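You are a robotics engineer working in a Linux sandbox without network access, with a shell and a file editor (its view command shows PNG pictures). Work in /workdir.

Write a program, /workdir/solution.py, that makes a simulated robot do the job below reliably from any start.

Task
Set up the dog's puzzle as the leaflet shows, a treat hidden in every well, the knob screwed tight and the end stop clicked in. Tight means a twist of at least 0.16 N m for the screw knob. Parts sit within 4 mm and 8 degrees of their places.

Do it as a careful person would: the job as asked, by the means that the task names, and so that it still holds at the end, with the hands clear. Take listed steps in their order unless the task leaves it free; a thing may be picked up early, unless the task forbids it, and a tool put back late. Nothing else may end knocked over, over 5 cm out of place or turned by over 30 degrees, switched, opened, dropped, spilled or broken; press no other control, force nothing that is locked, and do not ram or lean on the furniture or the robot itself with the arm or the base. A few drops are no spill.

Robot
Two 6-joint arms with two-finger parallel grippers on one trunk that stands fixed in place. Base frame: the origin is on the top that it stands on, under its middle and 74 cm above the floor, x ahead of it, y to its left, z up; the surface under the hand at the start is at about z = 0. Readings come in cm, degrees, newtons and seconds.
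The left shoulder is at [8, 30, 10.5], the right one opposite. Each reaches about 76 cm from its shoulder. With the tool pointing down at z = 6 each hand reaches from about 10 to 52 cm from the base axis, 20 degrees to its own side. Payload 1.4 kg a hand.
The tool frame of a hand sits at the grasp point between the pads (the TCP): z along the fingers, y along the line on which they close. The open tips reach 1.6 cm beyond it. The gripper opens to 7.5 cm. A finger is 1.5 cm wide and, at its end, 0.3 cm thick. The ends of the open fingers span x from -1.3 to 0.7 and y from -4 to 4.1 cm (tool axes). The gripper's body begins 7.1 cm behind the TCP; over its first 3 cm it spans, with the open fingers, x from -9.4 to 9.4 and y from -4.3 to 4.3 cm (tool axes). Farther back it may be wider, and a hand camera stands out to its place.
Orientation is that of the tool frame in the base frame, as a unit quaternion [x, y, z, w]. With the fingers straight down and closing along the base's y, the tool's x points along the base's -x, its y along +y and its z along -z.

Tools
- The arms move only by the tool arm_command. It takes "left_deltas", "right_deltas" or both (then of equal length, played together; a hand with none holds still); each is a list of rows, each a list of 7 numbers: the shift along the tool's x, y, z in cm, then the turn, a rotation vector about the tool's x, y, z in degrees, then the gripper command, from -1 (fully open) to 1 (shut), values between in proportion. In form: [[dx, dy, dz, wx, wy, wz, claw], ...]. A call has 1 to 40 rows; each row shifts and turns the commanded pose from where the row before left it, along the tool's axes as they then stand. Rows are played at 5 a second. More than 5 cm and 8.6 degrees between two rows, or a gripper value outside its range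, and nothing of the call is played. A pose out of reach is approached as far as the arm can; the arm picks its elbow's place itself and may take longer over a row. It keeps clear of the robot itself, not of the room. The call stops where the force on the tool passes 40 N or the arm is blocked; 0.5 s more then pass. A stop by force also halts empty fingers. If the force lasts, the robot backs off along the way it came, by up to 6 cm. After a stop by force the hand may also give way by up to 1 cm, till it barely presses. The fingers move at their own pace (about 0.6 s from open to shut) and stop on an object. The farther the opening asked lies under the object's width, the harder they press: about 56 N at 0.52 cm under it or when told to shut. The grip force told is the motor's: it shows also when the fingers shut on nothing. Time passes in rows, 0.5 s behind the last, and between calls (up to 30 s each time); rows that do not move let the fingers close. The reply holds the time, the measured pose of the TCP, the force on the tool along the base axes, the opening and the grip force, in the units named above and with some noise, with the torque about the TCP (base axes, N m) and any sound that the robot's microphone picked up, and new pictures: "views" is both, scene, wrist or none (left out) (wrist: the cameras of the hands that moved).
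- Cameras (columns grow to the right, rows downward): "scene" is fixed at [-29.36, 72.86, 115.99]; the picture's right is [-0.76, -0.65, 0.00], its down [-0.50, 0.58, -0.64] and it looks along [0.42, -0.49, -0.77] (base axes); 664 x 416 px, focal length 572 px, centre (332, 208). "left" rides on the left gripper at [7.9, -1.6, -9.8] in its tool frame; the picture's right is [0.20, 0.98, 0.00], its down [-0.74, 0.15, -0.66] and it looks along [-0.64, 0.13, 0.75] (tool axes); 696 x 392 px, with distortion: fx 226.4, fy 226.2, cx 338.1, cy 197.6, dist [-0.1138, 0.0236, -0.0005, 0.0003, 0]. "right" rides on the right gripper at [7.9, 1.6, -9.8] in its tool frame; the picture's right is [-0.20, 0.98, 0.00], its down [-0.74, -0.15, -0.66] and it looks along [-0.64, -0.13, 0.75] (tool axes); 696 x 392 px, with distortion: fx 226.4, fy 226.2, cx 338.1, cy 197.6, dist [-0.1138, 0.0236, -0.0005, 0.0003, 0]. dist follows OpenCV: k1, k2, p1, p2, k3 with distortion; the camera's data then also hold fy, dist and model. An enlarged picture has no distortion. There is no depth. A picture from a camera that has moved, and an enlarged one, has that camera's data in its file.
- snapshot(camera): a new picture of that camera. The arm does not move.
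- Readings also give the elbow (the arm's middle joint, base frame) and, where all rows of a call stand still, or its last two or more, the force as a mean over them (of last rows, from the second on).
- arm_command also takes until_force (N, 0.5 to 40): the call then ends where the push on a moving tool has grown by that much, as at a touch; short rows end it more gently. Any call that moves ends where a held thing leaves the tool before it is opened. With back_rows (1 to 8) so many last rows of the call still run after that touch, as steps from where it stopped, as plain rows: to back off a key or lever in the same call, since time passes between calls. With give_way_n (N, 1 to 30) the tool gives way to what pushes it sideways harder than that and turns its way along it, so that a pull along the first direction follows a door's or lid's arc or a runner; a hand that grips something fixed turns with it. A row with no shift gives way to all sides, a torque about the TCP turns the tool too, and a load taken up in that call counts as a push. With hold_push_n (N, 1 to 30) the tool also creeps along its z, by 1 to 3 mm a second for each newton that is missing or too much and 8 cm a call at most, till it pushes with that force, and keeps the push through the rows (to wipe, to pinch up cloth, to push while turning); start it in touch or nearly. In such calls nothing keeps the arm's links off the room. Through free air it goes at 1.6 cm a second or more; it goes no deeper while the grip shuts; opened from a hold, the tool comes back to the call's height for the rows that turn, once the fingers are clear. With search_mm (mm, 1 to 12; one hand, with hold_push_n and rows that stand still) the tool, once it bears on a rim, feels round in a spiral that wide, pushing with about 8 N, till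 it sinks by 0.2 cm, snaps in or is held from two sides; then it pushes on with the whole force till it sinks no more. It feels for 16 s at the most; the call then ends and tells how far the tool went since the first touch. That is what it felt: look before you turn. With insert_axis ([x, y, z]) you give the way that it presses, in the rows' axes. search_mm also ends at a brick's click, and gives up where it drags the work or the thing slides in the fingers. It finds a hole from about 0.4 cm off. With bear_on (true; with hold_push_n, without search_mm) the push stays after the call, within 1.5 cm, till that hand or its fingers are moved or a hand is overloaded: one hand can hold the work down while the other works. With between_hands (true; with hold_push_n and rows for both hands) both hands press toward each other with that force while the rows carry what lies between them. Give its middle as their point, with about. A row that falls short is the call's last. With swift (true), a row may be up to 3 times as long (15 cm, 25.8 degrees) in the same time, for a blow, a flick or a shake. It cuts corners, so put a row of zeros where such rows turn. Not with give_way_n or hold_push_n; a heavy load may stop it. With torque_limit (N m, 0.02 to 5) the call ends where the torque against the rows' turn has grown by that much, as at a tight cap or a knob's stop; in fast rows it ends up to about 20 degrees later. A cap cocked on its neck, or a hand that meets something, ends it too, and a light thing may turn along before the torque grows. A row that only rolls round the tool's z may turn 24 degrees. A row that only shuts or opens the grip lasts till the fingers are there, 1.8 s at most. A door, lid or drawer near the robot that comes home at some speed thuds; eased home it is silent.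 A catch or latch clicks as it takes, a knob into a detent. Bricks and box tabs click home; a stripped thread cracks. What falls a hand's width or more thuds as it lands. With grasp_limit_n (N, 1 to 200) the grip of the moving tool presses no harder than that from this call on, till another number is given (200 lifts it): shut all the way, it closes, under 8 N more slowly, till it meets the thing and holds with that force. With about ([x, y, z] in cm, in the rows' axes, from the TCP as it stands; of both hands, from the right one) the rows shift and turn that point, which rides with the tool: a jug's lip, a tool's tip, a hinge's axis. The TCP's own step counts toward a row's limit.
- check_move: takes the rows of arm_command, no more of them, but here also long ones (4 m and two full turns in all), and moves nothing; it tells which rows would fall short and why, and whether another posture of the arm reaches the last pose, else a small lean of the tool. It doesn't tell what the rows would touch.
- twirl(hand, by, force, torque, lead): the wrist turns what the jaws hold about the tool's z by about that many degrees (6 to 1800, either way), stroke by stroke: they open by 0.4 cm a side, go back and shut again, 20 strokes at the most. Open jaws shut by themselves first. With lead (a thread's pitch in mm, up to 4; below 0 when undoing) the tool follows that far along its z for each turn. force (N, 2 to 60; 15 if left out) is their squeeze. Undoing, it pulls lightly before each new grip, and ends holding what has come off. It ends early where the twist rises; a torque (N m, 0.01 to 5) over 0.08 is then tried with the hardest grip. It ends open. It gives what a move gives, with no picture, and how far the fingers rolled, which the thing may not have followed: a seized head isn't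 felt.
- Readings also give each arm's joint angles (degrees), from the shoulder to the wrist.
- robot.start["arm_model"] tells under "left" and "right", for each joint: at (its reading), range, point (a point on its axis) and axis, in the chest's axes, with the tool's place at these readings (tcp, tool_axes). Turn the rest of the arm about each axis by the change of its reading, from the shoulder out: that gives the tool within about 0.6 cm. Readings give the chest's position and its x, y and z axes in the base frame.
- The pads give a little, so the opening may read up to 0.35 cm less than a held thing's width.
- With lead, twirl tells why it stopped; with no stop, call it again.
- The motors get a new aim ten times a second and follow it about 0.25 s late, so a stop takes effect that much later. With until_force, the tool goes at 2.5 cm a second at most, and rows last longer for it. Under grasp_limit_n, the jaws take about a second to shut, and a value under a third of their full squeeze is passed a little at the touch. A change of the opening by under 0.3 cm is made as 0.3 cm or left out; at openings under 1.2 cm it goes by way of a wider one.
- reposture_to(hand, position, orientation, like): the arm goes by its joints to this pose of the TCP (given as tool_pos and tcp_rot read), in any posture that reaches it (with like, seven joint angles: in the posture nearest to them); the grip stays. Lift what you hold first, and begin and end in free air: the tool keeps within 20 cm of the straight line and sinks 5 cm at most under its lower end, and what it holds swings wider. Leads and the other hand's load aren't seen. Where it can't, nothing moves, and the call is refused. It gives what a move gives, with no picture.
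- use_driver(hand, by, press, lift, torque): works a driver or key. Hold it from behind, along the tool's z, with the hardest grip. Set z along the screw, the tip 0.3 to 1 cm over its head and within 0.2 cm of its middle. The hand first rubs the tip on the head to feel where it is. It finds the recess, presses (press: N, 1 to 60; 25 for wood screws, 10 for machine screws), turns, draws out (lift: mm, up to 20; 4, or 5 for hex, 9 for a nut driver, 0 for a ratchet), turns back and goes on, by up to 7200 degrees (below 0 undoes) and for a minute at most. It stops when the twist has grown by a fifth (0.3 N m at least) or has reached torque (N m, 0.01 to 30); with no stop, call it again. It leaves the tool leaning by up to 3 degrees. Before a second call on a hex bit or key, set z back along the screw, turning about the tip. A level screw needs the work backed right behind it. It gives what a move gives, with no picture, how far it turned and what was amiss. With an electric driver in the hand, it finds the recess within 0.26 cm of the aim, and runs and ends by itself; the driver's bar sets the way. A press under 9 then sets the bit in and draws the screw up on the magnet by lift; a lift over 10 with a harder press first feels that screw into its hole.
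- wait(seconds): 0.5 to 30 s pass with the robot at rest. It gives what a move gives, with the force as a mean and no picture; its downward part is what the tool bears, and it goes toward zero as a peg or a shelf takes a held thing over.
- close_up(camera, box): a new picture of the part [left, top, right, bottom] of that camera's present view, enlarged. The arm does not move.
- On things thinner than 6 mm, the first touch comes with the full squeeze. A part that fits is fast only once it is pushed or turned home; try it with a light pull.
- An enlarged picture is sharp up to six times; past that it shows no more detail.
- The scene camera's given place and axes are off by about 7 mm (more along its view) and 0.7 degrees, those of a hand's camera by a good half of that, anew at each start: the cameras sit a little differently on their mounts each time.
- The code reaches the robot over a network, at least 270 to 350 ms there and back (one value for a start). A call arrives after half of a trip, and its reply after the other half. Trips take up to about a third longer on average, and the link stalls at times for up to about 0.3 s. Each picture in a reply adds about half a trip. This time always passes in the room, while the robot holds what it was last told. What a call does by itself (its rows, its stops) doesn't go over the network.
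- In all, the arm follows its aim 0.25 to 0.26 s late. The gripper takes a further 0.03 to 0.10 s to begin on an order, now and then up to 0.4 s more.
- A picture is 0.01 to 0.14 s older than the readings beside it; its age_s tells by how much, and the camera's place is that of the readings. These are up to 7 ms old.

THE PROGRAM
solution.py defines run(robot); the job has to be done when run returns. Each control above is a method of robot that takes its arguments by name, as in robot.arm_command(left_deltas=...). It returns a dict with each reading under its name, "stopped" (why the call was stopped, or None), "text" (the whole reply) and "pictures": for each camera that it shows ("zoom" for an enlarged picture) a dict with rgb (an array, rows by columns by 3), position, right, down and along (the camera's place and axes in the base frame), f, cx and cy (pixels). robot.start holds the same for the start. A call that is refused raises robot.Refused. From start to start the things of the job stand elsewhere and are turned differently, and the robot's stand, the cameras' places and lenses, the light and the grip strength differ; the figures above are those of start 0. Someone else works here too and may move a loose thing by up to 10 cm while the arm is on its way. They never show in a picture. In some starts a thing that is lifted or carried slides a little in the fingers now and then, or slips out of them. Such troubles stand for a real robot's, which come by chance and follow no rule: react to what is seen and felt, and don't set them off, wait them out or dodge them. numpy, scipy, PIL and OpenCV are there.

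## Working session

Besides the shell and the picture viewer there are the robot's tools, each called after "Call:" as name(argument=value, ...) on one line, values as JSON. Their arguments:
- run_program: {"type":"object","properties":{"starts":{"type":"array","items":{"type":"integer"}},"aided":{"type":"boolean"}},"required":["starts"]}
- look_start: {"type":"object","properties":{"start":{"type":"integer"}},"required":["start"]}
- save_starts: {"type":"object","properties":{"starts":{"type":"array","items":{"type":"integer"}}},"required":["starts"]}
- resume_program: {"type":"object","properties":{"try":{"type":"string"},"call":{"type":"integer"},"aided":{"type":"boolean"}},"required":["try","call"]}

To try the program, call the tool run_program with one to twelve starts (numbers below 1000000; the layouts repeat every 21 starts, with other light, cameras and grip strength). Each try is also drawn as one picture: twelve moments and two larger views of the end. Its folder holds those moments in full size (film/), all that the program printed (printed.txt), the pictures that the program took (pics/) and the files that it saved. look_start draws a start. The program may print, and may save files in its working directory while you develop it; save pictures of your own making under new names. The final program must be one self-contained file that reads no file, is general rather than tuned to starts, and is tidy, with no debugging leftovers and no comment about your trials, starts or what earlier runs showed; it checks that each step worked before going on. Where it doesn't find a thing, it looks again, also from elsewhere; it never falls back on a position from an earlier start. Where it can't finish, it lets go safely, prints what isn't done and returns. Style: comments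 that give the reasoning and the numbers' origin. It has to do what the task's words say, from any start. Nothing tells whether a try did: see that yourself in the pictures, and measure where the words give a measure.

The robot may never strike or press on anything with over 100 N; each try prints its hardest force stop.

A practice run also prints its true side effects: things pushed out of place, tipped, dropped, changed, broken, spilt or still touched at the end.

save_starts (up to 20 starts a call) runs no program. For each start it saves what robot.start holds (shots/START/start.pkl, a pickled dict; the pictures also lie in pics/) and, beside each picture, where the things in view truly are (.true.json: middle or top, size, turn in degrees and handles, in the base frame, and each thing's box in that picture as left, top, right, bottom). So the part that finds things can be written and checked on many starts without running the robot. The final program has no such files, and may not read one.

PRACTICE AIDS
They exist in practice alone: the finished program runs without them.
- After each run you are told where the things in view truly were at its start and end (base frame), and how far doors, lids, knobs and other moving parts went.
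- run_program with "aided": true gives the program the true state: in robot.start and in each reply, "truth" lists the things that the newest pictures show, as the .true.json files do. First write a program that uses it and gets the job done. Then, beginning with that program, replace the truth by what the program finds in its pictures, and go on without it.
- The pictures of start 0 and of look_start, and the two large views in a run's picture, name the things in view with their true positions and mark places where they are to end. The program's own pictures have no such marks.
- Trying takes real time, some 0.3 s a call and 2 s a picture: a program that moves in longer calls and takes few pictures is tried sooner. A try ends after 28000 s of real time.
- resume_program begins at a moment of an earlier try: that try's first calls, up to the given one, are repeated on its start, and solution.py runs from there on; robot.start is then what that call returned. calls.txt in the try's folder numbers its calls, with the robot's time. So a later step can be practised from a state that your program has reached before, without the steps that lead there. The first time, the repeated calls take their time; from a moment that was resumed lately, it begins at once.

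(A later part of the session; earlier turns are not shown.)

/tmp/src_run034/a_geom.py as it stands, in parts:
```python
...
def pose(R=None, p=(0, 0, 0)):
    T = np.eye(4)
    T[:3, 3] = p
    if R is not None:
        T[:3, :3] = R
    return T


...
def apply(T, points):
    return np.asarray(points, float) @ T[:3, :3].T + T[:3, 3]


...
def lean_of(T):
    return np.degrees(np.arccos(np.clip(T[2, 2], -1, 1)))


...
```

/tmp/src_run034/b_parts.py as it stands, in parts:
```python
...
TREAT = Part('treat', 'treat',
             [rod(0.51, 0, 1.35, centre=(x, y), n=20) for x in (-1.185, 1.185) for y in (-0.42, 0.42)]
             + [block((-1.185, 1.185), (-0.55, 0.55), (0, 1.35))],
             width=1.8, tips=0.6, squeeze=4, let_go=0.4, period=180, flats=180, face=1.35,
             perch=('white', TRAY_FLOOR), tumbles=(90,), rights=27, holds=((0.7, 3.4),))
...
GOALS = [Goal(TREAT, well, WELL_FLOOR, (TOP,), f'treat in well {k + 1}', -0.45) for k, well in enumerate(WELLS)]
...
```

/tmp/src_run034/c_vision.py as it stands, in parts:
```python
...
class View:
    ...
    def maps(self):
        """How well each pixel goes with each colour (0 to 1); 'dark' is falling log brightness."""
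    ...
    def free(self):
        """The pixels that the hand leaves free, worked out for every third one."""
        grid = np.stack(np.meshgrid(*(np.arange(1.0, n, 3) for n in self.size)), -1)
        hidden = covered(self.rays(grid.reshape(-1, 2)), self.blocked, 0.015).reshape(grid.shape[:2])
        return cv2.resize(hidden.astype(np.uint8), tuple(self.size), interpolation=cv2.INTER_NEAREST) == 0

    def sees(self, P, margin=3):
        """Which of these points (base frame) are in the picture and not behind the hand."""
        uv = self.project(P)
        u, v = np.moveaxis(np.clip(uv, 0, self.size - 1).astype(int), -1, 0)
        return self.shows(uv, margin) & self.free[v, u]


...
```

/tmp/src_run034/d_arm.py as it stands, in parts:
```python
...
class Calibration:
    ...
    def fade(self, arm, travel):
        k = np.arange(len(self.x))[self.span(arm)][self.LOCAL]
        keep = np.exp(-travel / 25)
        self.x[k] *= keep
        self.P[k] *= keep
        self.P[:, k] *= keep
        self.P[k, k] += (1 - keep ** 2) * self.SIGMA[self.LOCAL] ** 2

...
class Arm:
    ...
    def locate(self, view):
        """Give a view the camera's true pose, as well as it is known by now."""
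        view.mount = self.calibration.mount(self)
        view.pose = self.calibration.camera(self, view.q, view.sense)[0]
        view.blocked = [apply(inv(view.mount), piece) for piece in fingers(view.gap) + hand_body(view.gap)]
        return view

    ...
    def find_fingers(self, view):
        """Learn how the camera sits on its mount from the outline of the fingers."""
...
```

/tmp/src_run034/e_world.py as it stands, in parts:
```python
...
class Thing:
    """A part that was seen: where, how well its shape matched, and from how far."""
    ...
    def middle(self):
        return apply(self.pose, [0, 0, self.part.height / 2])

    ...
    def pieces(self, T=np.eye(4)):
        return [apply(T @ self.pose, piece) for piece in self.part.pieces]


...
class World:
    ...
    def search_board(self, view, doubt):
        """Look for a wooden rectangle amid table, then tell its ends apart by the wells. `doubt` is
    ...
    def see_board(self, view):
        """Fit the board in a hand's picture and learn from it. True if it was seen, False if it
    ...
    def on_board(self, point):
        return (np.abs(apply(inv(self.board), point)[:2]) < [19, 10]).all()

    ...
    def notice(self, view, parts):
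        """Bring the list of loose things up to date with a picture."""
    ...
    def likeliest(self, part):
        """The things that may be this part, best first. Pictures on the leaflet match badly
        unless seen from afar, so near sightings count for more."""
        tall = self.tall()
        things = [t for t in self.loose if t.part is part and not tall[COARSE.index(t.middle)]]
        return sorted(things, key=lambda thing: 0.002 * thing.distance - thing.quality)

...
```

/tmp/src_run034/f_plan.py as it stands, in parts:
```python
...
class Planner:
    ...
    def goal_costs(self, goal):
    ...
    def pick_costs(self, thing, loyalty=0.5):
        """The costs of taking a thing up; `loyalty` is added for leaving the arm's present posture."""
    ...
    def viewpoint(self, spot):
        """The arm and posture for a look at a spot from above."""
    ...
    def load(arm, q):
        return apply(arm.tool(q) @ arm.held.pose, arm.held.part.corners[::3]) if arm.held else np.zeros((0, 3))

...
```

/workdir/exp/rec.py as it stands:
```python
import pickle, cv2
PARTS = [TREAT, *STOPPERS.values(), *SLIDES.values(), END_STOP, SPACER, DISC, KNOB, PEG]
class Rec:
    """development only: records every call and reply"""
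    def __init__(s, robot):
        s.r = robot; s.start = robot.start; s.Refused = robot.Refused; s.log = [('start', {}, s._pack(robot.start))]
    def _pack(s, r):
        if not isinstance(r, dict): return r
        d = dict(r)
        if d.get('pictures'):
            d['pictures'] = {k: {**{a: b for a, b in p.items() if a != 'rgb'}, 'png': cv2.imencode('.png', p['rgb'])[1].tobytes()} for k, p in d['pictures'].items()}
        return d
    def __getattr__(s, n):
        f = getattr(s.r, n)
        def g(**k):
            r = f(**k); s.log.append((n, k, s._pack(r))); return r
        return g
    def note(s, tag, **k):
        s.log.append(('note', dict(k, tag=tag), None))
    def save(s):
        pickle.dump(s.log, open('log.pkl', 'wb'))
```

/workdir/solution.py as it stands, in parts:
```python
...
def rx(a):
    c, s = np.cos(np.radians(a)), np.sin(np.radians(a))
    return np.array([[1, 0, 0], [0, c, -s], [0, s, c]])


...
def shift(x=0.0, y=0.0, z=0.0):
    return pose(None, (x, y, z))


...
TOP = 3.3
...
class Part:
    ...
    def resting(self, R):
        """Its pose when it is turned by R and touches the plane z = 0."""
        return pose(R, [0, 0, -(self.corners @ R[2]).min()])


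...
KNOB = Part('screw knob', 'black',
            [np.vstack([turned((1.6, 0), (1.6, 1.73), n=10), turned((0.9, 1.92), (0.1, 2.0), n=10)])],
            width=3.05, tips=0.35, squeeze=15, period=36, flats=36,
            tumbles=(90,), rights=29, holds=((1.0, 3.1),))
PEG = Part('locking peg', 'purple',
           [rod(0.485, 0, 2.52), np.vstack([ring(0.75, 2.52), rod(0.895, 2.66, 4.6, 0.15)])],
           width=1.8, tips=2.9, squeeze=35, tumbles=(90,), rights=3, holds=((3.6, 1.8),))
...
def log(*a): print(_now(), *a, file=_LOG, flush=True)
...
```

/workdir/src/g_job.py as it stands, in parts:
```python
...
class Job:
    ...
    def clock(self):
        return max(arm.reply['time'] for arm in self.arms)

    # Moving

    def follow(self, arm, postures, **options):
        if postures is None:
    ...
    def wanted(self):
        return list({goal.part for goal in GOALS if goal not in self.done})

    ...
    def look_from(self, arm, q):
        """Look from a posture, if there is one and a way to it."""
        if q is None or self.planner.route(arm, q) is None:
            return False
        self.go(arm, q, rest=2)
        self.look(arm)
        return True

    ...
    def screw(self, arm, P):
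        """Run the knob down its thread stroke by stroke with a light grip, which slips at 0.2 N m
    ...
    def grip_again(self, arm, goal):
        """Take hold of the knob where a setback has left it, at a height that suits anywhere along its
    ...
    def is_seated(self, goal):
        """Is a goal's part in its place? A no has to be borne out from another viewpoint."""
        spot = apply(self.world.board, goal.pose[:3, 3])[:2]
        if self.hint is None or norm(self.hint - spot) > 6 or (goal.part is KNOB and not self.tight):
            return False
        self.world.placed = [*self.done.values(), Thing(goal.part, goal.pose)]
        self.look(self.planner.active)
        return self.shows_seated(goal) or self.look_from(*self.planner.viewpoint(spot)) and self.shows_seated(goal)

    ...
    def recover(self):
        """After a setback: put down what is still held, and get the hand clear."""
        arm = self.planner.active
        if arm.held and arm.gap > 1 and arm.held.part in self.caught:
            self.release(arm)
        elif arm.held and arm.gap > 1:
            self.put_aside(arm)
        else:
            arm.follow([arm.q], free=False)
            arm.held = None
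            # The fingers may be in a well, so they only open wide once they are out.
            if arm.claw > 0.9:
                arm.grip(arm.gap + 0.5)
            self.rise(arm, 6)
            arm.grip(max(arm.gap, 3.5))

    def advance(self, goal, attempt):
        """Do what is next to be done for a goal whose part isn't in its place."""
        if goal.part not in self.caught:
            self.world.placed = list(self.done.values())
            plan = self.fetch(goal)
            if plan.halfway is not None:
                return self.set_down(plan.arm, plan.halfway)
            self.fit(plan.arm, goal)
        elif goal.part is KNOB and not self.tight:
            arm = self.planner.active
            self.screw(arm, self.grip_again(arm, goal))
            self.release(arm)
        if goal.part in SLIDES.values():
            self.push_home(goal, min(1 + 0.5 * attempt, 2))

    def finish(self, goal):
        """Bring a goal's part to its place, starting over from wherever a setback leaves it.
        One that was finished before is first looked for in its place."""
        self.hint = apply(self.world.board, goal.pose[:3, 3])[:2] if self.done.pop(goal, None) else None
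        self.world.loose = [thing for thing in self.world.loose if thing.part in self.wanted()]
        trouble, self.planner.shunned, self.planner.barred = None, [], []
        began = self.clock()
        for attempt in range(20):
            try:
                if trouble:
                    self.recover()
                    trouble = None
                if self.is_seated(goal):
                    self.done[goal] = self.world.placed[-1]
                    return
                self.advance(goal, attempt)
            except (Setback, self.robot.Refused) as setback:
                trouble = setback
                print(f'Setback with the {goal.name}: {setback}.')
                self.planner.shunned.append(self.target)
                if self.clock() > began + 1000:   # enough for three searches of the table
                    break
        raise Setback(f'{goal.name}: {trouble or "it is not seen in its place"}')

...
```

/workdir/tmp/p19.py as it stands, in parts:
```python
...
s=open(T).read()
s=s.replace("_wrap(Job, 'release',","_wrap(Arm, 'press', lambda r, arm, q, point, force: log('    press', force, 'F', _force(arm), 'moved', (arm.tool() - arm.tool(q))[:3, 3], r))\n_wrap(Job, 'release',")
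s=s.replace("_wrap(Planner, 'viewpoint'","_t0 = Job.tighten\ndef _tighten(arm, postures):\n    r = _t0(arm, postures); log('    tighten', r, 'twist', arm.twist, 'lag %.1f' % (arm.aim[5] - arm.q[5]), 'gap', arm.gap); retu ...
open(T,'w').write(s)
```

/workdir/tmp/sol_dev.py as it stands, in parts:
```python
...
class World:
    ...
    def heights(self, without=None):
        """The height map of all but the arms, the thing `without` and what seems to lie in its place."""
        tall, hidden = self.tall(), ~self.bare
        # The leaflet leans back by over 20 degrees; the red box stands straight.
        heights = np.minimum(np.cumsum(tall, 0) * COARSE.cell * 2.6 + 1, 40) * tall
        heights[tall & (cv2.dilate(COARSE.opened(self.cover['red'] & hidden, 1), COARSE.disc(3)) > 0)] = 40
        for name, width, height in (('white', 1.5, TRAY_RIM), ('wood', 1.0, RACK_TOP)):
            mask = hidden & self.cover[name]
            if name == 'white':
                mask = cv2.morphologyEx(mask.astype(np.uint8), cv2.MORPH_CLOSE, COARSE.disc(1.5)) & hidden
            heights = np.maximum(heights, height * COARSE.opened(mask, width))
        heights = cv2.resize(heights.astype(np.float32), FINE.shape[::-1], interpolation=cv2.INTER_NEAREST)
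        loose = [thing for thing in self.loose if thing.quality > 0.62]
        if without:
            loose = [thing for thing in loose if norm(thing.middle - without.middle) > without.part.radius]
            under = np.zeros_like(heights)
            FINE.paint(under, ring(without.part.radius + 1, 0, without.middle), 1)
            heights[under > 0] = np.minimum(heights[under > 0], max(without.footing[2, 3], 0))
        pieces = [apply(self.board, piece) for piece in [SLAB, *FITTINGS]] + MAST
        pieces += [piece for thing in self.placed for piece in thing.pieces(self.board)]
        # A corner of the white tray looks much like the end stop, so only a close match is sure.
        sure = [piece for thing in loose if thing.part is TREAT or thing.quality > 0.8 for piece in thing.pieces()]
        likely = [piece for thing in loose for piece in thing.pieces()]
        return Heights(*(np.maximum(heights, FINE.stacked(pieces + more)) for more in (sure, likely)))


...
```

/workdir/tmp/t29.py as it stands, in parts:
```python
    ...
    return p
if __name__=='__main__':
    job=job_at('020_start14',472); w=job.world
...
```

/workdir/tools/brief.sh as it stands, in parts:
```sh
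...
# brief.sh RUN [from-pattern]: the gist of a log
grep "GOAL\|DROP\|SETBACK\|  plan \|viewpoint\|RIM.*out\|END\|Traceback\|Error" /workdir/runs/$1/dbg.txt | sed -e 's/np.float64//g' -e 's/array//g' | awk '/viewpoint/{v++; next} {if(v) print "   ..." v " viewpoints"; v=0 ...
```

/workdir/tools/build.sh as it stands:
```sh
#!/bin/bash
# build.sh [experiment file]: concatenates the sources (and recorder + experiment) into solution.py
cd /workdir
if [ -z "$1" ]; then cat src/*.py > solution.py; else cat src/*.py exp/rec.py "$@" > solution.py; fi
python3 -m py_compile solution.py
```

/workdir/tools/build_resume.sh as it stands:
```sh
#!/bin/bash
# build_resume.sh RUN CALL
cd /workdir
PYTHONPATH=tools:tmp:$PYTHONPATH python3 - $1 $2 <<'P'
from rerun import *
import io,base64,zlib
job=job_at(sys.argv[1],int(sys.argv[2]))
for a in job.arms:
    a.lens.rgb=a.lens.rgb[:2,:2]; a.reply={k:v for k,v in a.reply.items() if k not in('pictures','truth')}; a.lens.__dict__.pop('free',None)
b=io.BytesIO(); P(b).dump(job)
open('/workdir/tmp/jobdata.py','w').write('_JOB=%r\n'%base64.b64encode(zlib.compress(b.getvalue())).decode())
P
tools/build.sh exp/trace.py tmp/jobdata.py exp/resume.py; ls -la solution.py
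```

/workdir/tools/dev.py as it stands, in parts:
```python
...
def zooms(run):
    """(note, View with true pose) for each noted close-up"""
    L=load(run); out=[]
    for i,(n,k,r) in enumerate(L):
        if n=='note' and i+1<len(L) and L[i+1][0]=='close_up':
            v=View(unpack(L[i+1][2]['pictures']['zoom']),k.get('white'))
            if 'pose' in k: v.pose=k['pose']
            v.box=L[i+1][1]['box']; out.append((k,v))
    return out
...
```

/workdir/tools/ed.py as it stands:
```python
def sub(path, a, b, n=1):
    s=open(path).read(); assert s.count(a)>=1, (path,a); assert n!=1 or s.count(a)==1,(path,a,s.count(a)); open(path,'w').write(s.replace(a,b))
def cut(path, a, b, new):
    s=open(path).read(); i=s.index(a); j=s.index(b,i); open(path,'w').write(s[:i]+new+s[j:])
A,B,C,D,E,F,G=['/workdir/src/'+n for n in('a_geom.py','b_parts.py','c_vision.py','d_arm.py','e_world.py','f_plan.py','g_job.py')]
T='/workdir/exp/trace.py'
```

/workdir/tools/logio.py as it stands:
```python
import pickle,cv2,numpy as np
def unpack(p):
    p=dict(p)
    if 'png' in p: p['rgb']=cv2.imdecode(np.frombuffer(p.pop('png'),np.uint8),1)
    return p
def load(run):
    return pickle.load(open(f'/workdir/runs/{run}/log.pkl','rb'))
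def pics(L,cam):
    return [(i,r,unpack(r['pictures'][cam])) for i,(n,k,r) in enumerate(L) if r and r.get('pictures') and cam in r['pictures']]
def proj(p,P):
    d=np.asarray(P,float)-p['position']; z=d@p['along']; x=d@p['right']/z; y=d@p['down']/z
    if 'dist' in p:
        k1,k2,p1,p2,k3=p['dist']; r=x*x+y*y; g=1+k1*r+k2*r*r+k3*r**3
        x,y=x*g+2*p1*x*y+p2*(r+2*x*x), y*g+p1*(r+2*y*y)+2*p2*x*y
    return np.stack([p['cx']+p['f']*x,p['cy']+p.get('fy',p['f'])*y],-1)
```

View /workdir/tmp/m43.png

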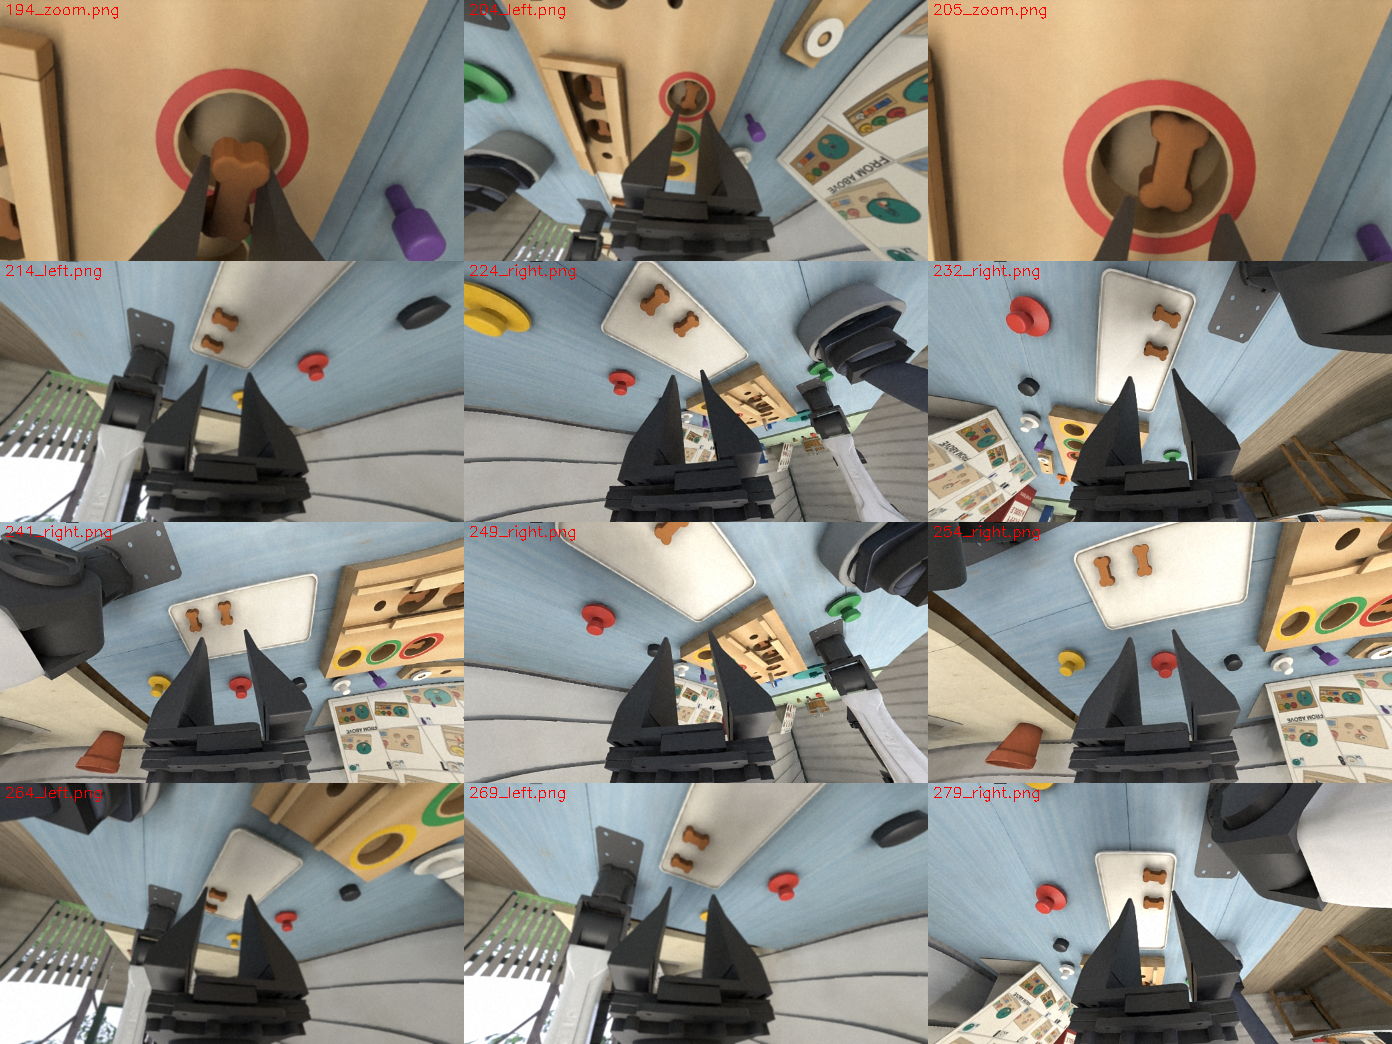

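```bash
cd /workdir && cat > tools/replay_pics.py <<'P'
"""replay_pics.py RUN STARTRUN: the job's vision over a try's saved pictures (no motion data)"""
from dev import *
import json,os,pickle
def pic(f):
    d=json.load(open(f[:-4]+'.json')); d['rgb']=cv2.imread(f)[...,::-1].copy(); return d
class R:
    class Refused(Exception): pass
def replay(run,startrun,upto=999,gaps={},verbose=True):
    L=load(startrun); r=R(); s=L[0][2]; r.start=dict(s,pictures={k:unpack(p) for k,p in s['pictures'].items()})
    job=Job(r); w=job.world; arms={a.name:a for a in job.arms}
    for arm in job.arms:
        arm.lens.blocked=arm.view(r.start['pictures'][arm.name]).blocked; arm.find_fingers(arm.view(r.start['pictures'][arm.name]))
    fs=[f for f in sorted(glob.glob(f'runs/{run}/pics/*.png')) if not f.endswith('scene.png') and '/000' not in f]
    name=lambda f: f.split('_')[-1][:-4]
    def view(f,arm):
        v=arm.view(pic(f)); job.world.calibration.fade(arm,np.abs(v.q-arm.q).max()); arm.q=v.q; return arm.locate(v)
    views=[view(f,arms[name(f)]) for f in fs[:16]]
    views.sort(key=lambda view: -(view.maps['wood'][:250] * view.free[:250]).sum())
    any(w.search_board(v,2.0) for v in views)
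    views.sort(key=lambda view: -view.sees(apply(w.board, w.FEATURES.point)).sum())
    for v in views: w.see_board(v.arm.locate(v))
    for v in views: w.notice(v.arm.locate(v),job.wanted())
    k=0; step=0
    for n,f in enumerate(fs[16:]):
        num=int(os.path.basename(f)[:3])
        if num>upto: break
        if name(f)=='zoom': continue
        arm=arms[name(f)]
        held=False
        if n>=8 and k<6:
            arm.gap=[3.6,1.85,2.25][step]; held=step==1
            if step==2: w.placed=[*job.done.values(),Thing(TREAT,GOALS[k].pose)]
        elif n>=8: arm.gap=3.5
        v=view(f,arm); ok=w.see_board(v)
        if not held: w.notice(v,job.wanted())
        if n>=8 and k<6:
            if step==2: job.done[GOALS[k]]=w.placed[-1]; k+=1
            step=(step+1)%3
        on=[(t.part.name,t.middle.round(1),round(t.quality,2),round(t.distance),round(lean_of(t.pose))) for t in w.loose if w.on_board(t.middle)]
        if verbose: print(num,arm.name,ok,on)
    return job
if __name__=='__main__':
    job=replay(sys.argv[1],sys.argv[2])
    for t in job.world.loose: print(t.part.name,t.middle.round(1),round(t.quality,2),round(t.distance),round(lean_of(t.pose)))
    pl=job.planner.goal_costs(GOALS[6]); print('placing',pl.min())
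    for t in job.world.likeliest(TREAT): print(t.middle,job.planner.pick_costs(t).min())
P
PYTHONPATH=tools:$PYTHONPATH python tools/replay_pics.py 034_start43 035_start43 2>&1 | sed -e 's/np.float64//g' -e 's/array//g' | cut -c1-230
```

```text
31 left True []
34 left True []
37 left True []
40 left True []
45 right True []
48 right True []
51 right True []
54 right True []
58 left True []
68 left True []
80 left True [('screw knob', ([30.4,  8.9,  4.8]), (0.81), 39, 90)]
84 left True [('screw knob', ([30.4,  8.9,  4.8]), (0.81), 39, 90)]
93 left True [('screw knob', ([30.4,  8.9,  4.8]), (0.81), 39, 90)]
102 left True [('screw knob', ([30.4,  8.9,  4.8]), (0.81), 39, 90)]
106 left True [('screw knob', ([30.4,  8.9,  4.8]), (0.81), 39, 90)]
114 left True [('screw knob', ([30.4,  8.9,  4.8]), (0.81), 39, 90)]
126 left True [('screw knob', ([30.4,  8.9,  4.8]), (0.81), 39, 90), ('screw knob', ([23.1,  5. ,  4.8]), (0.77), 40, 90)]
130 left True [('screw knob', ([30.4,  8.9,  4.8]), (0.81), 39, 90), ('screw knob', ([23.1,  5. ,  4.8]), (0.77), 40, 90)]
142 left True [('screw knob', ([30.4,  8.9,  4.8]), (0.81), 39, 90), ('screw knob', ([23.1,  5. ,  4.8]), (0.77), 40, 90)]
153 left True [('screw knob', ([30.4,  8.9,  4.8]), (0.81), 39, 90), ('screw knob', ([23.1,  5. ,  4.8]), (0.77), 40, 90)]
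158 right None [('screw knob', ([30.4,  8.9,  4.8]), (0.81), 39, 90), ('screw knob', ([23.1,  5. ,  4.8]), (0.77), 40, 90)]
168 right True [('screw knob', ([30.4,  8.9,  4.8]), (0.81), 39, 90), ('screw knob', ([23.1,  5. ,  4.8]), (0.77), 40, 90)]
179 right True [('screw knob', ([30.4,  8.9,  4.8]), (0.81), 39, 90), ('screw knob', ([21.9, 35.6,  4.8]), (0.72), 44, 90)]
184 left None [('screw knob', ([30.4,  8.9,  4.8]), (0.81), 39, 90), ('screw knob', ([21.9, 35.6,  4.8]), (0.72), 44, 90)]
193 left True [('screw knob', ([30.4,  8.9,  4.8]), (0.81), 39, 90), ('screw knob', ([21.9, 35.6,  4.8]), (0.72), 44, 90)]
204 left True [('screw knob', ([30.4,  8.9,  4.8]), (0.81), 39, 90), ('screw knob', ([21.9, 35.6,  4.8]), (0.72), 44, 90)]
214 left None [('screw knob', ([30.4,  8.9,  4.8]), (0.81), 39, 90), ('screw knob', ([21.9, 35.6,  4.8]), (0.72), 44, 90)]
224 right True [('screw knob', ([30.4,  8.9,  4.8]), (0.81), 39, 90), ('screw knob', ([21.9, 35.6,  4.8]), (0.72), 44, 90)]
232 right True [('screw knob', ([30.4,  8.9,  4.8]), (0.81), 39, 90), ('screw knob', ([21.9, 35.6,  4.8]), (0.72), 44, 90)]
241 right True [('screw knob', ([30.4,  8.9,  4.8]), (0.81), 39, 90), ('screw knob', ([21.9, 35.6,  4.8]), (0.72), 44, 90)]
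249 right True [('screw knob', ([30.4,  8.9,  4.8]), (0.81), 39, 90), ('screw knob', ([21.9, 35.6,  4.8]), (0.72), 44, 90)]
254 right True [('screw knob', ([30.4,  8.9,  4.8]), (0.81), 39, 90), ('screw knob', ([21.9, 35.6,  4.8]), (0.72), 44, 90)]
264 left True [('screw knob', ([30.4,  8.9,  4.8]), (0.81), 39, 90), ('screw knob', ([21.9, 35.6,  4.8]), (0.72), 44, 90)]
269 left None [('screw knob', ([30.4,  8.9,  4.8]), (0.81), 39, 90), ('screw knob', ([21.9, 35.6,  4.8]), (0.72), 44, 90)]
279 right None [('screw knob', ([30.4,  8.9,  4.8]), (0.81), 39, 90), ('screw knob', ([21.9, 35.6,  4.8]), (0.72), 44, 90)]
288 right True [('screw knob', ([30.4,  8.9,  4.8]), (0.81), 39, 90), ('screw knob', ([21.9, 35.6,  4.8]), (0.72), 44, 90)]
293 right True [('screw knob', ([30.4,  8.9,  4.8]), (0.81), 39, 90), ('screw knob', ([21.9, 35.6,  4.8]), (0.72), 44, 90)]
screw knob [46.2 -0.4  1. ] 0.56 42 0
screw knob [32.4 72.3  1. ] 0.62 41 0
disc [13.4 55.7  1.4] 0.98 24 0
screw knob [-11.7  74.7   1.5] 0.61 39 90
screw knob [  8.9 -38.9   1.5] 0.77 22 90
blue slide [28.3 51.3  1.6] 0.92 27 0
spacer ring [ 70.3 -39.    0.2] 0.74 70 0
screw knob [30.4  8.9  4.8] 0.81 39 90
orange slide [37.9 44.9  1.6] 0.68 28 0
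screw knob [18.2 61.7  1. ] 0.56 39 0
screw knob [21.9 35.6  4.8] 0.72 44 90
screw knob [  8.8 -34.3   1.5] 0.57 33 90
spacer ring [40.  24.6  2.2] 0.92 21 0
end stop [16.  -2.9  2.9] 0.78 37 0
screw knob [ 9.  21.4  1.5] 0.77 24 90
spacer ring [ 70.8 -25.7   0.2] 0.66 62 0
spacer ring [ 71.  -31.    0.2] 0.59 64 0
treat [ 15.4 -20.7   1.1] 0.9 22 0
treat [ 15.4 -15.8   1.1] 0.87 21 0
yellow stopper [ 28.1 -34.4   1.9] 0.91 49 0
end stop [38.8  6.2  2. ] 0.93 41 0
locking peg [37.6 13.5  2.3] 0.87 47 0
treat [38.2 41.2  1.1] 0.56 67 0
red stopper [ 32.7 -17.    1.9] 0.96 28 0
green stopper [ 3.  13.4  1.9] 0.94 39 0
screw knob [36.5 -4.   1. ] 0.88 34 0
placing inf
[ 15.365 -20.738   1.075] 1.1831849939646344
[ 15.435 -15.832   1.075] 1.201769787231088
[38.211 41.21   1.075] 3.547685937382041
```

```bash
cd /workdir && PYTHONPATH=tools:$PYTHONPATH python - <<'P'
from ed import *
sub(E,"""        loose = [thing for thing in self.loose if thing.quality > 0.62]
        if without:
""","""        loose = [thing for thing in self.loose if thing.quality > 0.62]
        best = {thing.part: thing for thing in sorted(loose, key=lambda thing: thing.quality) if thing.quality > 0.8}
        if without:
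""")
sub(E,"""        # A corner of the white tray looks much like the end stop, so only a close match is sure.
        sure = [piece for thing in loose if thing.part is TREAT or thing.quality > 0.8 for piece in thing.pieces()]
""","""        # The tray's corner looks much like the end stop, and any shadow like the knob. There is one
        # of each, so only the best match is sure, and only if it is a close one.
        sure = [piece for thing in loose if thing.part is TREAT or thing in best.values() for piece in thing.pieces()]
""")
sub(G,"""    def advance(self, goal, attempt):
""","""    def look_afresh(self, spot):
        \"\"\"A false sighting on the board can bar every way to a spot. All such are forgotten;
        what truly lies there shows again from close by.\"\"\"
        self.world.loose = [thing for thing in self.world.loose if not self.world.on_board(thing.middle)]
        self.look_from(*self.planner.viewpoint(spot))

    def advance(self, goal, attempt):
""")
sub(G,"""        self.hint = apply(self.world.board, goal.pose[:3, 3])[:2] if self.done.pop(goal, None) else None
""","""        self.hint = self.spot(goal) if self.done.pop(goal, None) else None
""")
sub(G,"""                    self.recover()
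                    trouble = None
""","""                    self.recover()
                    trouble = None
                    if attempt % 3 == 0:
                        self.look_afresh(self.spot(goal))
""")
sub(G,"""        spot = apply(self.world.board, goal.pose[:3, 3])[:2]
        if self.hint is None""","""        spot = self.spot(goal)
        if self.hint is None""")
sub(G,"""        return max(arm.reply['time'] for arm in self.arms)
""","""        return max(arm.reply['time'] for arm in self.arms)

    def spot(self, goal):
        return apply(self.world.board, goal.pose[:3, 3])[:2]
""")
sub(G,"""            arm = self.planner.active
            self.screw(arm, self.grip_again(arm, goal))
""","""            arm = self.arms[self.planner.goal_costs(goal).min((1, 2)).argmin()]
            self.screw(arm, self.grip_again(arm, goal))
""")
P
PYTHONPATH=tools:$PYTHONPATH python tools/replay_pics.py 034_start43 035_start43 2>&1 | tail -4; awk 'length>120' src/*.py; grep -n "GOAL treat in well 7\|GOAL blue\|GOAL screw" runs/035_start43/dbg.txt; python - <<'P'
import cv2
im=cv2.imread('runs/034_start43/pics/080_left.png'); cv2.imwrite('tmp/a.png',cv2.resize(im,None,fx=1.5,fy=1.5))
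P
```

```text
placing 6.307433159093796
[ 15.365 -20.738   1.075] 1.1831849939646344
[ 15.435 -15.832   1.075] 1.201769787231088
[38.211 41.21   1.075] 3.547685937382041
198:[179 462] GOAL treat in well 7
320:[289 690] GOAL blue slide
460:[421 950] GOAL screw knob
```

View /workdir/tmp/a.png

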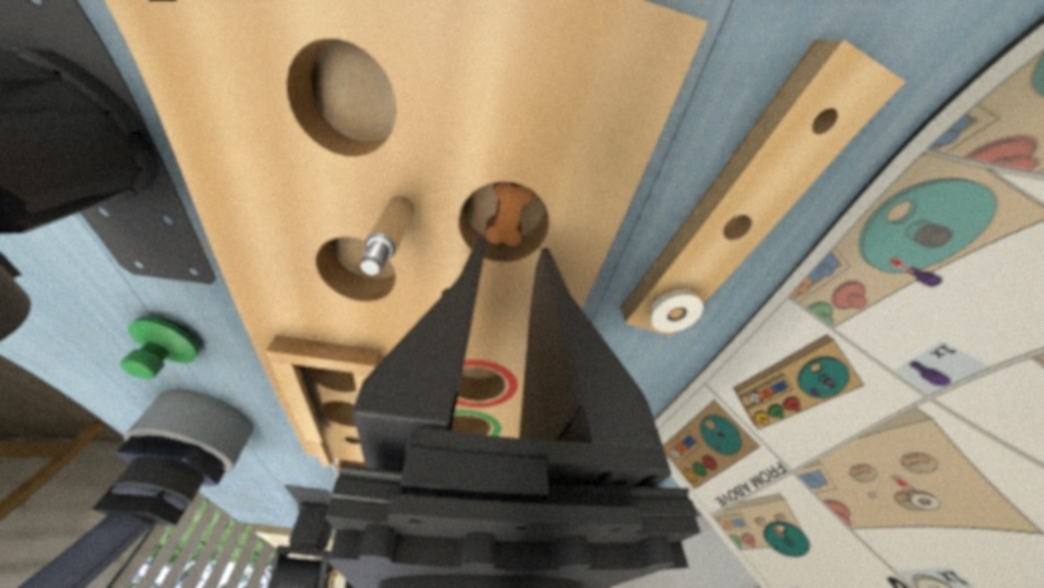

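```bash
cd /workdir && sed -n '/def free/,/^class\|^def /p' src/c_vision.py | head -40; sed -n '/^def match_blob/,/^def /p' src/c_vision.py; sed -n '/^def filled/,/^def \|^$/p' src/c_vision.py
cat > exp/phantom.py <<'P'

# ---- development only: false sightings planted at each place ----
_fin = Job.finish
def _finish(job, goal):
    if goal not in job.done and goal.name in ('treat in well 7', 'red stopper', 'blue slide', 'end stop', 'screw knob'):
        P = job.world.board @ shift(*goal.entry[:2, 3] + [0.5, 1.5], TOP + (3 if goal.part is KNOB else 0))
        job.world.loose.append(Thing(PEG, P @ PEG.resting(rx(0)), 1.0, 39))
        job.world.loose.append(Thing(PEG, shift(z=0) @ P @ shift(-1, -3) @ PEG.resting(rx(0)), 0.99, 39))
        log('PLANTED', goal.name, job.planner.goal_costs(goal).min())
    return _fin(job, goal)
Job.finish = _finish
P
cp -r src /tmp/src_new; tools/build_resume.sh 035_start43 179 && cat exp/phantom.py >> solution.py && python -m py_compile solution.py
```

```text
    def free(self):
        """The pixels that the hand leaves free, worked out for every third one."""
        grid = np.stack(np.meshgrid(*(np.arange(1.0, n, 3) for n in self.size)), -1)
        hidden = covered(self.rays(grid.reshape(-1, 2)), self.blocked, 0.015).reshape(grid.shape[:2])
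        return cv2.resize(hidden.astype(np.uint8), tuple(self.size), interpolation=cv2.INTER_NEAREST) == 0

    def sees(self, P, margin=3):
        """Which of these points (base frame) are in the picture and not behind the hand."""
        uv = self.project(P)
        u, v = np.moveaxis(np.clip(uv, 0, self.size - 1).astype(int), -1, 0)
        return self.shows(uv, margin) & self.free[v, u]


def flat(P):
def match_blob(view, part, blob, window, P):
    """Shift a part over the table till its silhouette lies on a blob; its pose and the overlap."""
    corner = np.array([window[1].start, window[0].start])
    middle = apply(P, part.corners.mean(0))[2]
    want = view.at_height(np.argwhere(blob).mean(0)[::-1] + corner, middle)
    for last in (False, False, True):
        whole = sketch(view, part, inv(view.pose) @ P, window)
        drawn = whole & view.free[window]
        if not drawn.any():
            return P, 0.0
        if not last:
            P = shift(*want - view.at_height(np.argwhere(drawn).mean(0)[::-1] + corner, middle)) @ P
    showing = view.sees(apply(P, part.corners), 0).mean()
    return P, (drawn & blob).sum() / (drawn | blob).sum() * min(1.0, 0.3 + showing)


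def measure(view, part, P, prior, gap=None):
def filled(view, part, P):
    """How much of a part's silhouette at the pose P has its colour; None if too little shows."""
    if view.sees(apply(P, part.corners)).mean() < 0.6:
        return None
    window = window_round(view, view.project(apply(P, part.corners)), 2)
    drawn = sketch(view, part, inv(view.pose) @ P, window) & view.free[window]
    return view.maps[part.colour][window][drawn].mean() if drawn.any() else None

ended Stop() 180
-rw-r--r-- 1 agent agent 913566 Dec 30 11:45 solution.py
```

Call:
resume_program(try="035_start43", call=179)

```text
start 43: the program ran to its end; ended at 1488 s after 455 calls; force stops 0; side effects: none; picture: runs/036_start43/film.png
truly, at the start (base frame, cm): dog puzzle board middle [23.2, 19.7, 3.9], turned -92.0 degrees; bone shaped treat middle [15.7, -6.0, 1.1], turned -2.0 degrees; bone shaped treat middle [15.7, -10.9, 1.1], turned 3.0 degrees; bone shaped treat middle [15.6, -15.8, 1.1], turned -5.0 degrees; bone shaped treat middle [15.6, -20.7, 1.1], turned -8.0 degrees; bone shaped treat middle [21.1, -6.0, 1.1], turned 8.0 degrees; bone shaped treat middle [21.1, -10.9, 1.1], turned 1.0 degrees; bone shaped treat middle [21.0, -15.8, 1.1], turned 2.0 degrees; bone shaped treat middle [21.0, -20.7, 1.1], turned 1.0 degrees; red stopper middle [33.1, -16.7, 2.0], turned 157.0 degrees; green stopper middle [2.9, 13.7, 2.0], turned 126.0 degrees; yellow stopper middle [28.3, -34.0, 2.0], turned -153.0 degrees; blue slide middle [28.2, 51.1, 1.6], turned -164.0 degrees; orange slide middle [37.6, 44.8, 1.6], turned -14.0 degrees; spacer ring middle [39.8, 24.7, 2.3], turned -100.0 degrees; puzzle disc middle [13.3, 55.5, 1.4], turned -160.0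 degrees
truly, at the end (base frame, cm): dog puzzle board middle [23.2, 19.7, 3.9], turned -92.0 degrees; red stopper middle [28.4, 16.5, 4.7], turned -178.0 degrees; green stopper middle [28.2, 10.3, 4.7], turned 127.0 degrees; yellow stopper middle [28.0, 4.1, 4.7], turned -83.0 degrees; blue slide middle [18.4, 15.9, 4.9], turned 88.0 degrees; orange slide middle [18.3, 10.5, 4.9], turned -92.0 degrees; puzzle disc middle [23.4, 29.6, 5.2], turned -91.0 degrees; locking peg middle [26.1, 24.7, 4.5], turned -114.0 degrees; screw knob middle [23.5, 29.5, 7.7], turned 70.0 degrees; end stop middle [18.1, 5.6, 4.2], turned -143.0 degrees; top frame middle [-4.2, -89.0, 0.6], turned -90.0 degrees; birdfeeder roof middle [13.5, -91.5, 3.3], turned -90.0 degrees; biscuit tray middle [18.4, -13.4, 0.5], turned -91.0 degrees
Setback with the treat in well 7: no hand can take it to its place.
Setback with the treat in well 7: no hand can take it to its place.
Setback with the treat in well 7: no hand can take it to its place.
Setback with the blue slide: this grasp can't reach its place.
Setback with the screw knob: no hand can take it to its place.
Setback with the screw knob: no hand can take it to its place.
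Setback with the screw knob: no hand can take it to its place.
Setback with the screw knob: no hand can take it to its place.
[]
```

```bash
cd /workdir && grep "GOAL\|PLANTED\|SETBACK\|  plan \|viewpoint\|tighten" runs/036_start43/dbg.txt | sed -e 's/np.float64//g' -e 's/array//g' | cut -c1-130 | head -80
```

```text
[0 466] PLANTED treat in well 7 inf
[0 466] GOAL treat in well 7
[0 466]   plan treat [ 15.6 -20.7   0.4] tilt 0 ('left', 'cost inf lean 0') None
[0 466] SETBACK no hand can take it to its place
[3 471]   plan treat [ 15.6 -15.7   0.4] tilt 0 ('left', 'cost inf lean 0') None
[3 471] SETBACK no hand can take it to its place
[6 475]   viewpoint [ 15.59 -15.72] left
[8 479]   plan treat [ 15.6 -15.7   0.4] tilt 0 ('left', 'cost inf lean 0') None
[8 479] SETBACK no hand can take it to its place
[11 485]   viewpoint [28.24 10.22] left
[13 488]   plan treat [ 15.6 -16.    0.4] tilt 0 ('left', 'cost 2.6 lean 0') None
[16 497]   plan treat [ 15.7 -15.8   0.4] tilt 0 ('left', 'cost 2.6 lean -0') None
[36 529] GOAL treat in well 8
[36 529]   plan treat [ 15.6 -20.7   0.4] tilt 0 ('right', 'cost 1.0 lean 0') None
[40 546]   plan treat [ 15.5 -20.7   0.4] tilt 0 ('right', 'cost 1.6 lean -0') None
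[58 576] PLANTED red stopper 2.0951474590600623
[58 576] GOAL red stopper
[58 576]   plan red stopper [ 32.9 -16.5   0. ] tilt 0 ('left', 'cost 8.2 lean 22') None
[62 596]   plan red stopper [ 33.  -16.7  -0. ] tilt 0 ('left', 'cost 7.8 lean 22') None
[82 634] GOAL green stopper
[82 634]   plan green stopper [ 3.1 13.7  0. ] tilt 0 ('left', 'cost 1.0 lean 0') None
[85 643]   plan green stopper [ 2.9 13.8 -0. ] tilt 0 ('left', 'cost 0.6 lean 0') None
[105 677] GOAL yellow stopper
[105 677]   plan yellow stopper [ 28.2 -34.    0. ] tilt 0 ('right', 'cost 1.0 lean 12') None
[109 691]   plan yellow stopper [ 28.2 -34.1  -0. ] tilt 0 ('right', 'cost 0.6 lean 12') None
[129 726] PLANTED blue slide 6.260559605503089
[129 726] GOAL blue slide
[129 726]   plan blue slide [28.6 51.2 -0. ] tilt 0 ('left', 'cost 6.6 lean 0') None
[133 739]   plan blue slide [28.4 51.1 -0. ] tilt 0 ('left', 'cost 7.0 lean -0') None
[137 749] SETBACK this grasp can't reach its place
[145 763]   plan blue slide [37.6 55.  -0. ] tilt 0 ('left', 'cost 6.6 lean 0') None
[148 766]   plan blue slide [37.6 55.  -0. ] tilt 0 ('left', 'cost 6.7 lean -0') None
[176 822] GOAL orange slide
[176 822]   plan orange slide [38.  44.7 -0. ] tilt 0 ('left', 'cost 0.7 lean 0') None
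[180 835]   plan orange slide [37.8 44.7 -0. ] tilt 0 ('left', 'cost 0.4 lean 0') None
[206 882] PLANTED end stop 6.255271431406718
[206 882] GOAL end stop
[206 882]   plan end stop [44.7 -2.4 -0. ] tilt 0 ('right', 'cost 8.3 lean 12') None
[210 899]   plan end stop [44.6 -2.5 -0. ] tilt 0 ('right', 'cost 7.9 lean 12') None
[213 904]   plan end stop [44.6 -2.4 -0. ] tilt 0 ('right', 'cost 8.1 lean 12') None
[245 956] GOAL spacer ring
[245 956]   plan spacer ring [40.2 24.8  2. ] tilt 0 ('left', 'cost 1.5 lean 0') None
[249 972]   plan spacer ring [40.  24.6  2. ] tilt 0 ('left', 'cost 1.1 lean 0') None
[272 1008] GOAL disc
[272 1008]   plan disc [13.5 55.6  0. ] tilt 0 ('left', 'cost 3.5 lean 0') None
[275 1015]   plan disc [13.5 55.5  0. ] tilt 0 ('left', 'cost 4.2 lean -0') None
[296 1050] PLANTED screw knob inf
[296 1050] GOAL screw knob
[296 1050]   plan screw knob [36.6 -3.6  0. ] tilt 0 ('left', 'cost inf lean 0') None
[296 1050] SETBACK no hand can take it to its place
[299 1056]   viewpoint [36.6  -3.65] left
[301 1064]   plan screw knob [36.6 -3.7  0. ] tilt 0 ('left', 'cost inf lean 0') None
[301 1064] SETBACK no hand can take it to its place
[304 1069]   viewpoint [36.57 -3.67] right
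[307 1082]   plan screw knob [36.6 -3.8  0. ] tilt 0 ('left', 'cost inf lean 0') None
[307 1082] SETBACK no hand can take it to its place
[310 1088]   viewpoint [23.64 29.48] left
[313 1100]   plan screw knob [ 9.2 22.6  1.5] tilt 90 None None
[313 1100] SETBACK no hand can take it to its place
[316 1105]   viewpoint [ 9.03 21.58] left
[318 1108]   plan screw knob [36.8 -3.9  0. ] tilt 0 ('left', 'cost 3.1 lean 0') None
[321 1116]   plan screw knob [36.7 -3.7 -0. ] tilt 0 ('left', 'cost 3.9 lean 0') None
[420 1435]     tighten True twist 0.52 lag 3.0 gap 3.07
[425 1439] GOAL locking peg
[425 1439]   plan locking peg [37.6 13.6  0. ] tilt 0 ('left', 'cost 0.7 lean 0') None
[428 1443]   plan locking peg [37.6 13.5 -0. ] tilt 0 ('left', 'cost 0.7 lean 0') None
[448 1475] GOAL red stopper
[450 1475] GOAL green stopper
[452 1475] GOAL yellow stopper
```

```bash
cd /workdir && tools/build.sh && cp solution.py /tmp/solution_final_037.py && rm -rf /tmp/src_run037 && cp -r src /tmp/src_run037 && diff /tmp/solution_final_034.py solution.py
```

```text
1498a1499
>         best = {thing.part: thing for thing in sorted(loose, key=lambda thing: thing.quality) if thing.quality > 0.8}
1506,1507c1507,1509
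<         # A corner of the white tray looks much like the end stop, so only a close match is sure.
<         sure = [piece for thing in loose if thing.part is TREAT or thing.quality > 0.8 for piece in thing.pieces()]
---
>         # The tray's corner looks much like the end stop, and any shadow like the knob. There is one
>         # of each, so only the best match is sure, and only if it is a close one.
>         sure = [piece for thing in loose if thing.part is TREAT or thing in best.values() for piece in thing.pieces()]
1881a1884,1886
>     def spot(self, goal):
>         return apply(self.world.board, goal.pose[:3, 3])[:2]
> 
2404c2409
<         spot = apply(self.world.board, goal.pose[:3, 3])[:2]
---
>         spot = self.spot(goal)
2428a2434,2439
>     def look_afresh(self, spot):
>         """A false sighting on the board can bar every way to a spot. All such are forgotten;
>         what truly lies there shows again from close by."""
>         self.world.loose = [thing for thing in self.world.loose if not self.world.on_board(thing.middle)]
>         self.look_from(*self.planner.viewpoint(spot))
> 
2438c2449
<             arm = self.planner.active
---
>             arm = self.arms[self.planner.goal_costs(goal).min((1, 2)).argmin()]
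2447c2458
<         self.hint = apply(self.world.board, goal.pose[:3, 3])[:2] if self.done.pop(goal, None) else None
---
>         self.hint = self.spot(goal) if self.done.pop(goal, None) else None
2455a2467,2468
>                     if attempt % 3 == 0:
>                         self.look_afresh(self.spot(goal))
```

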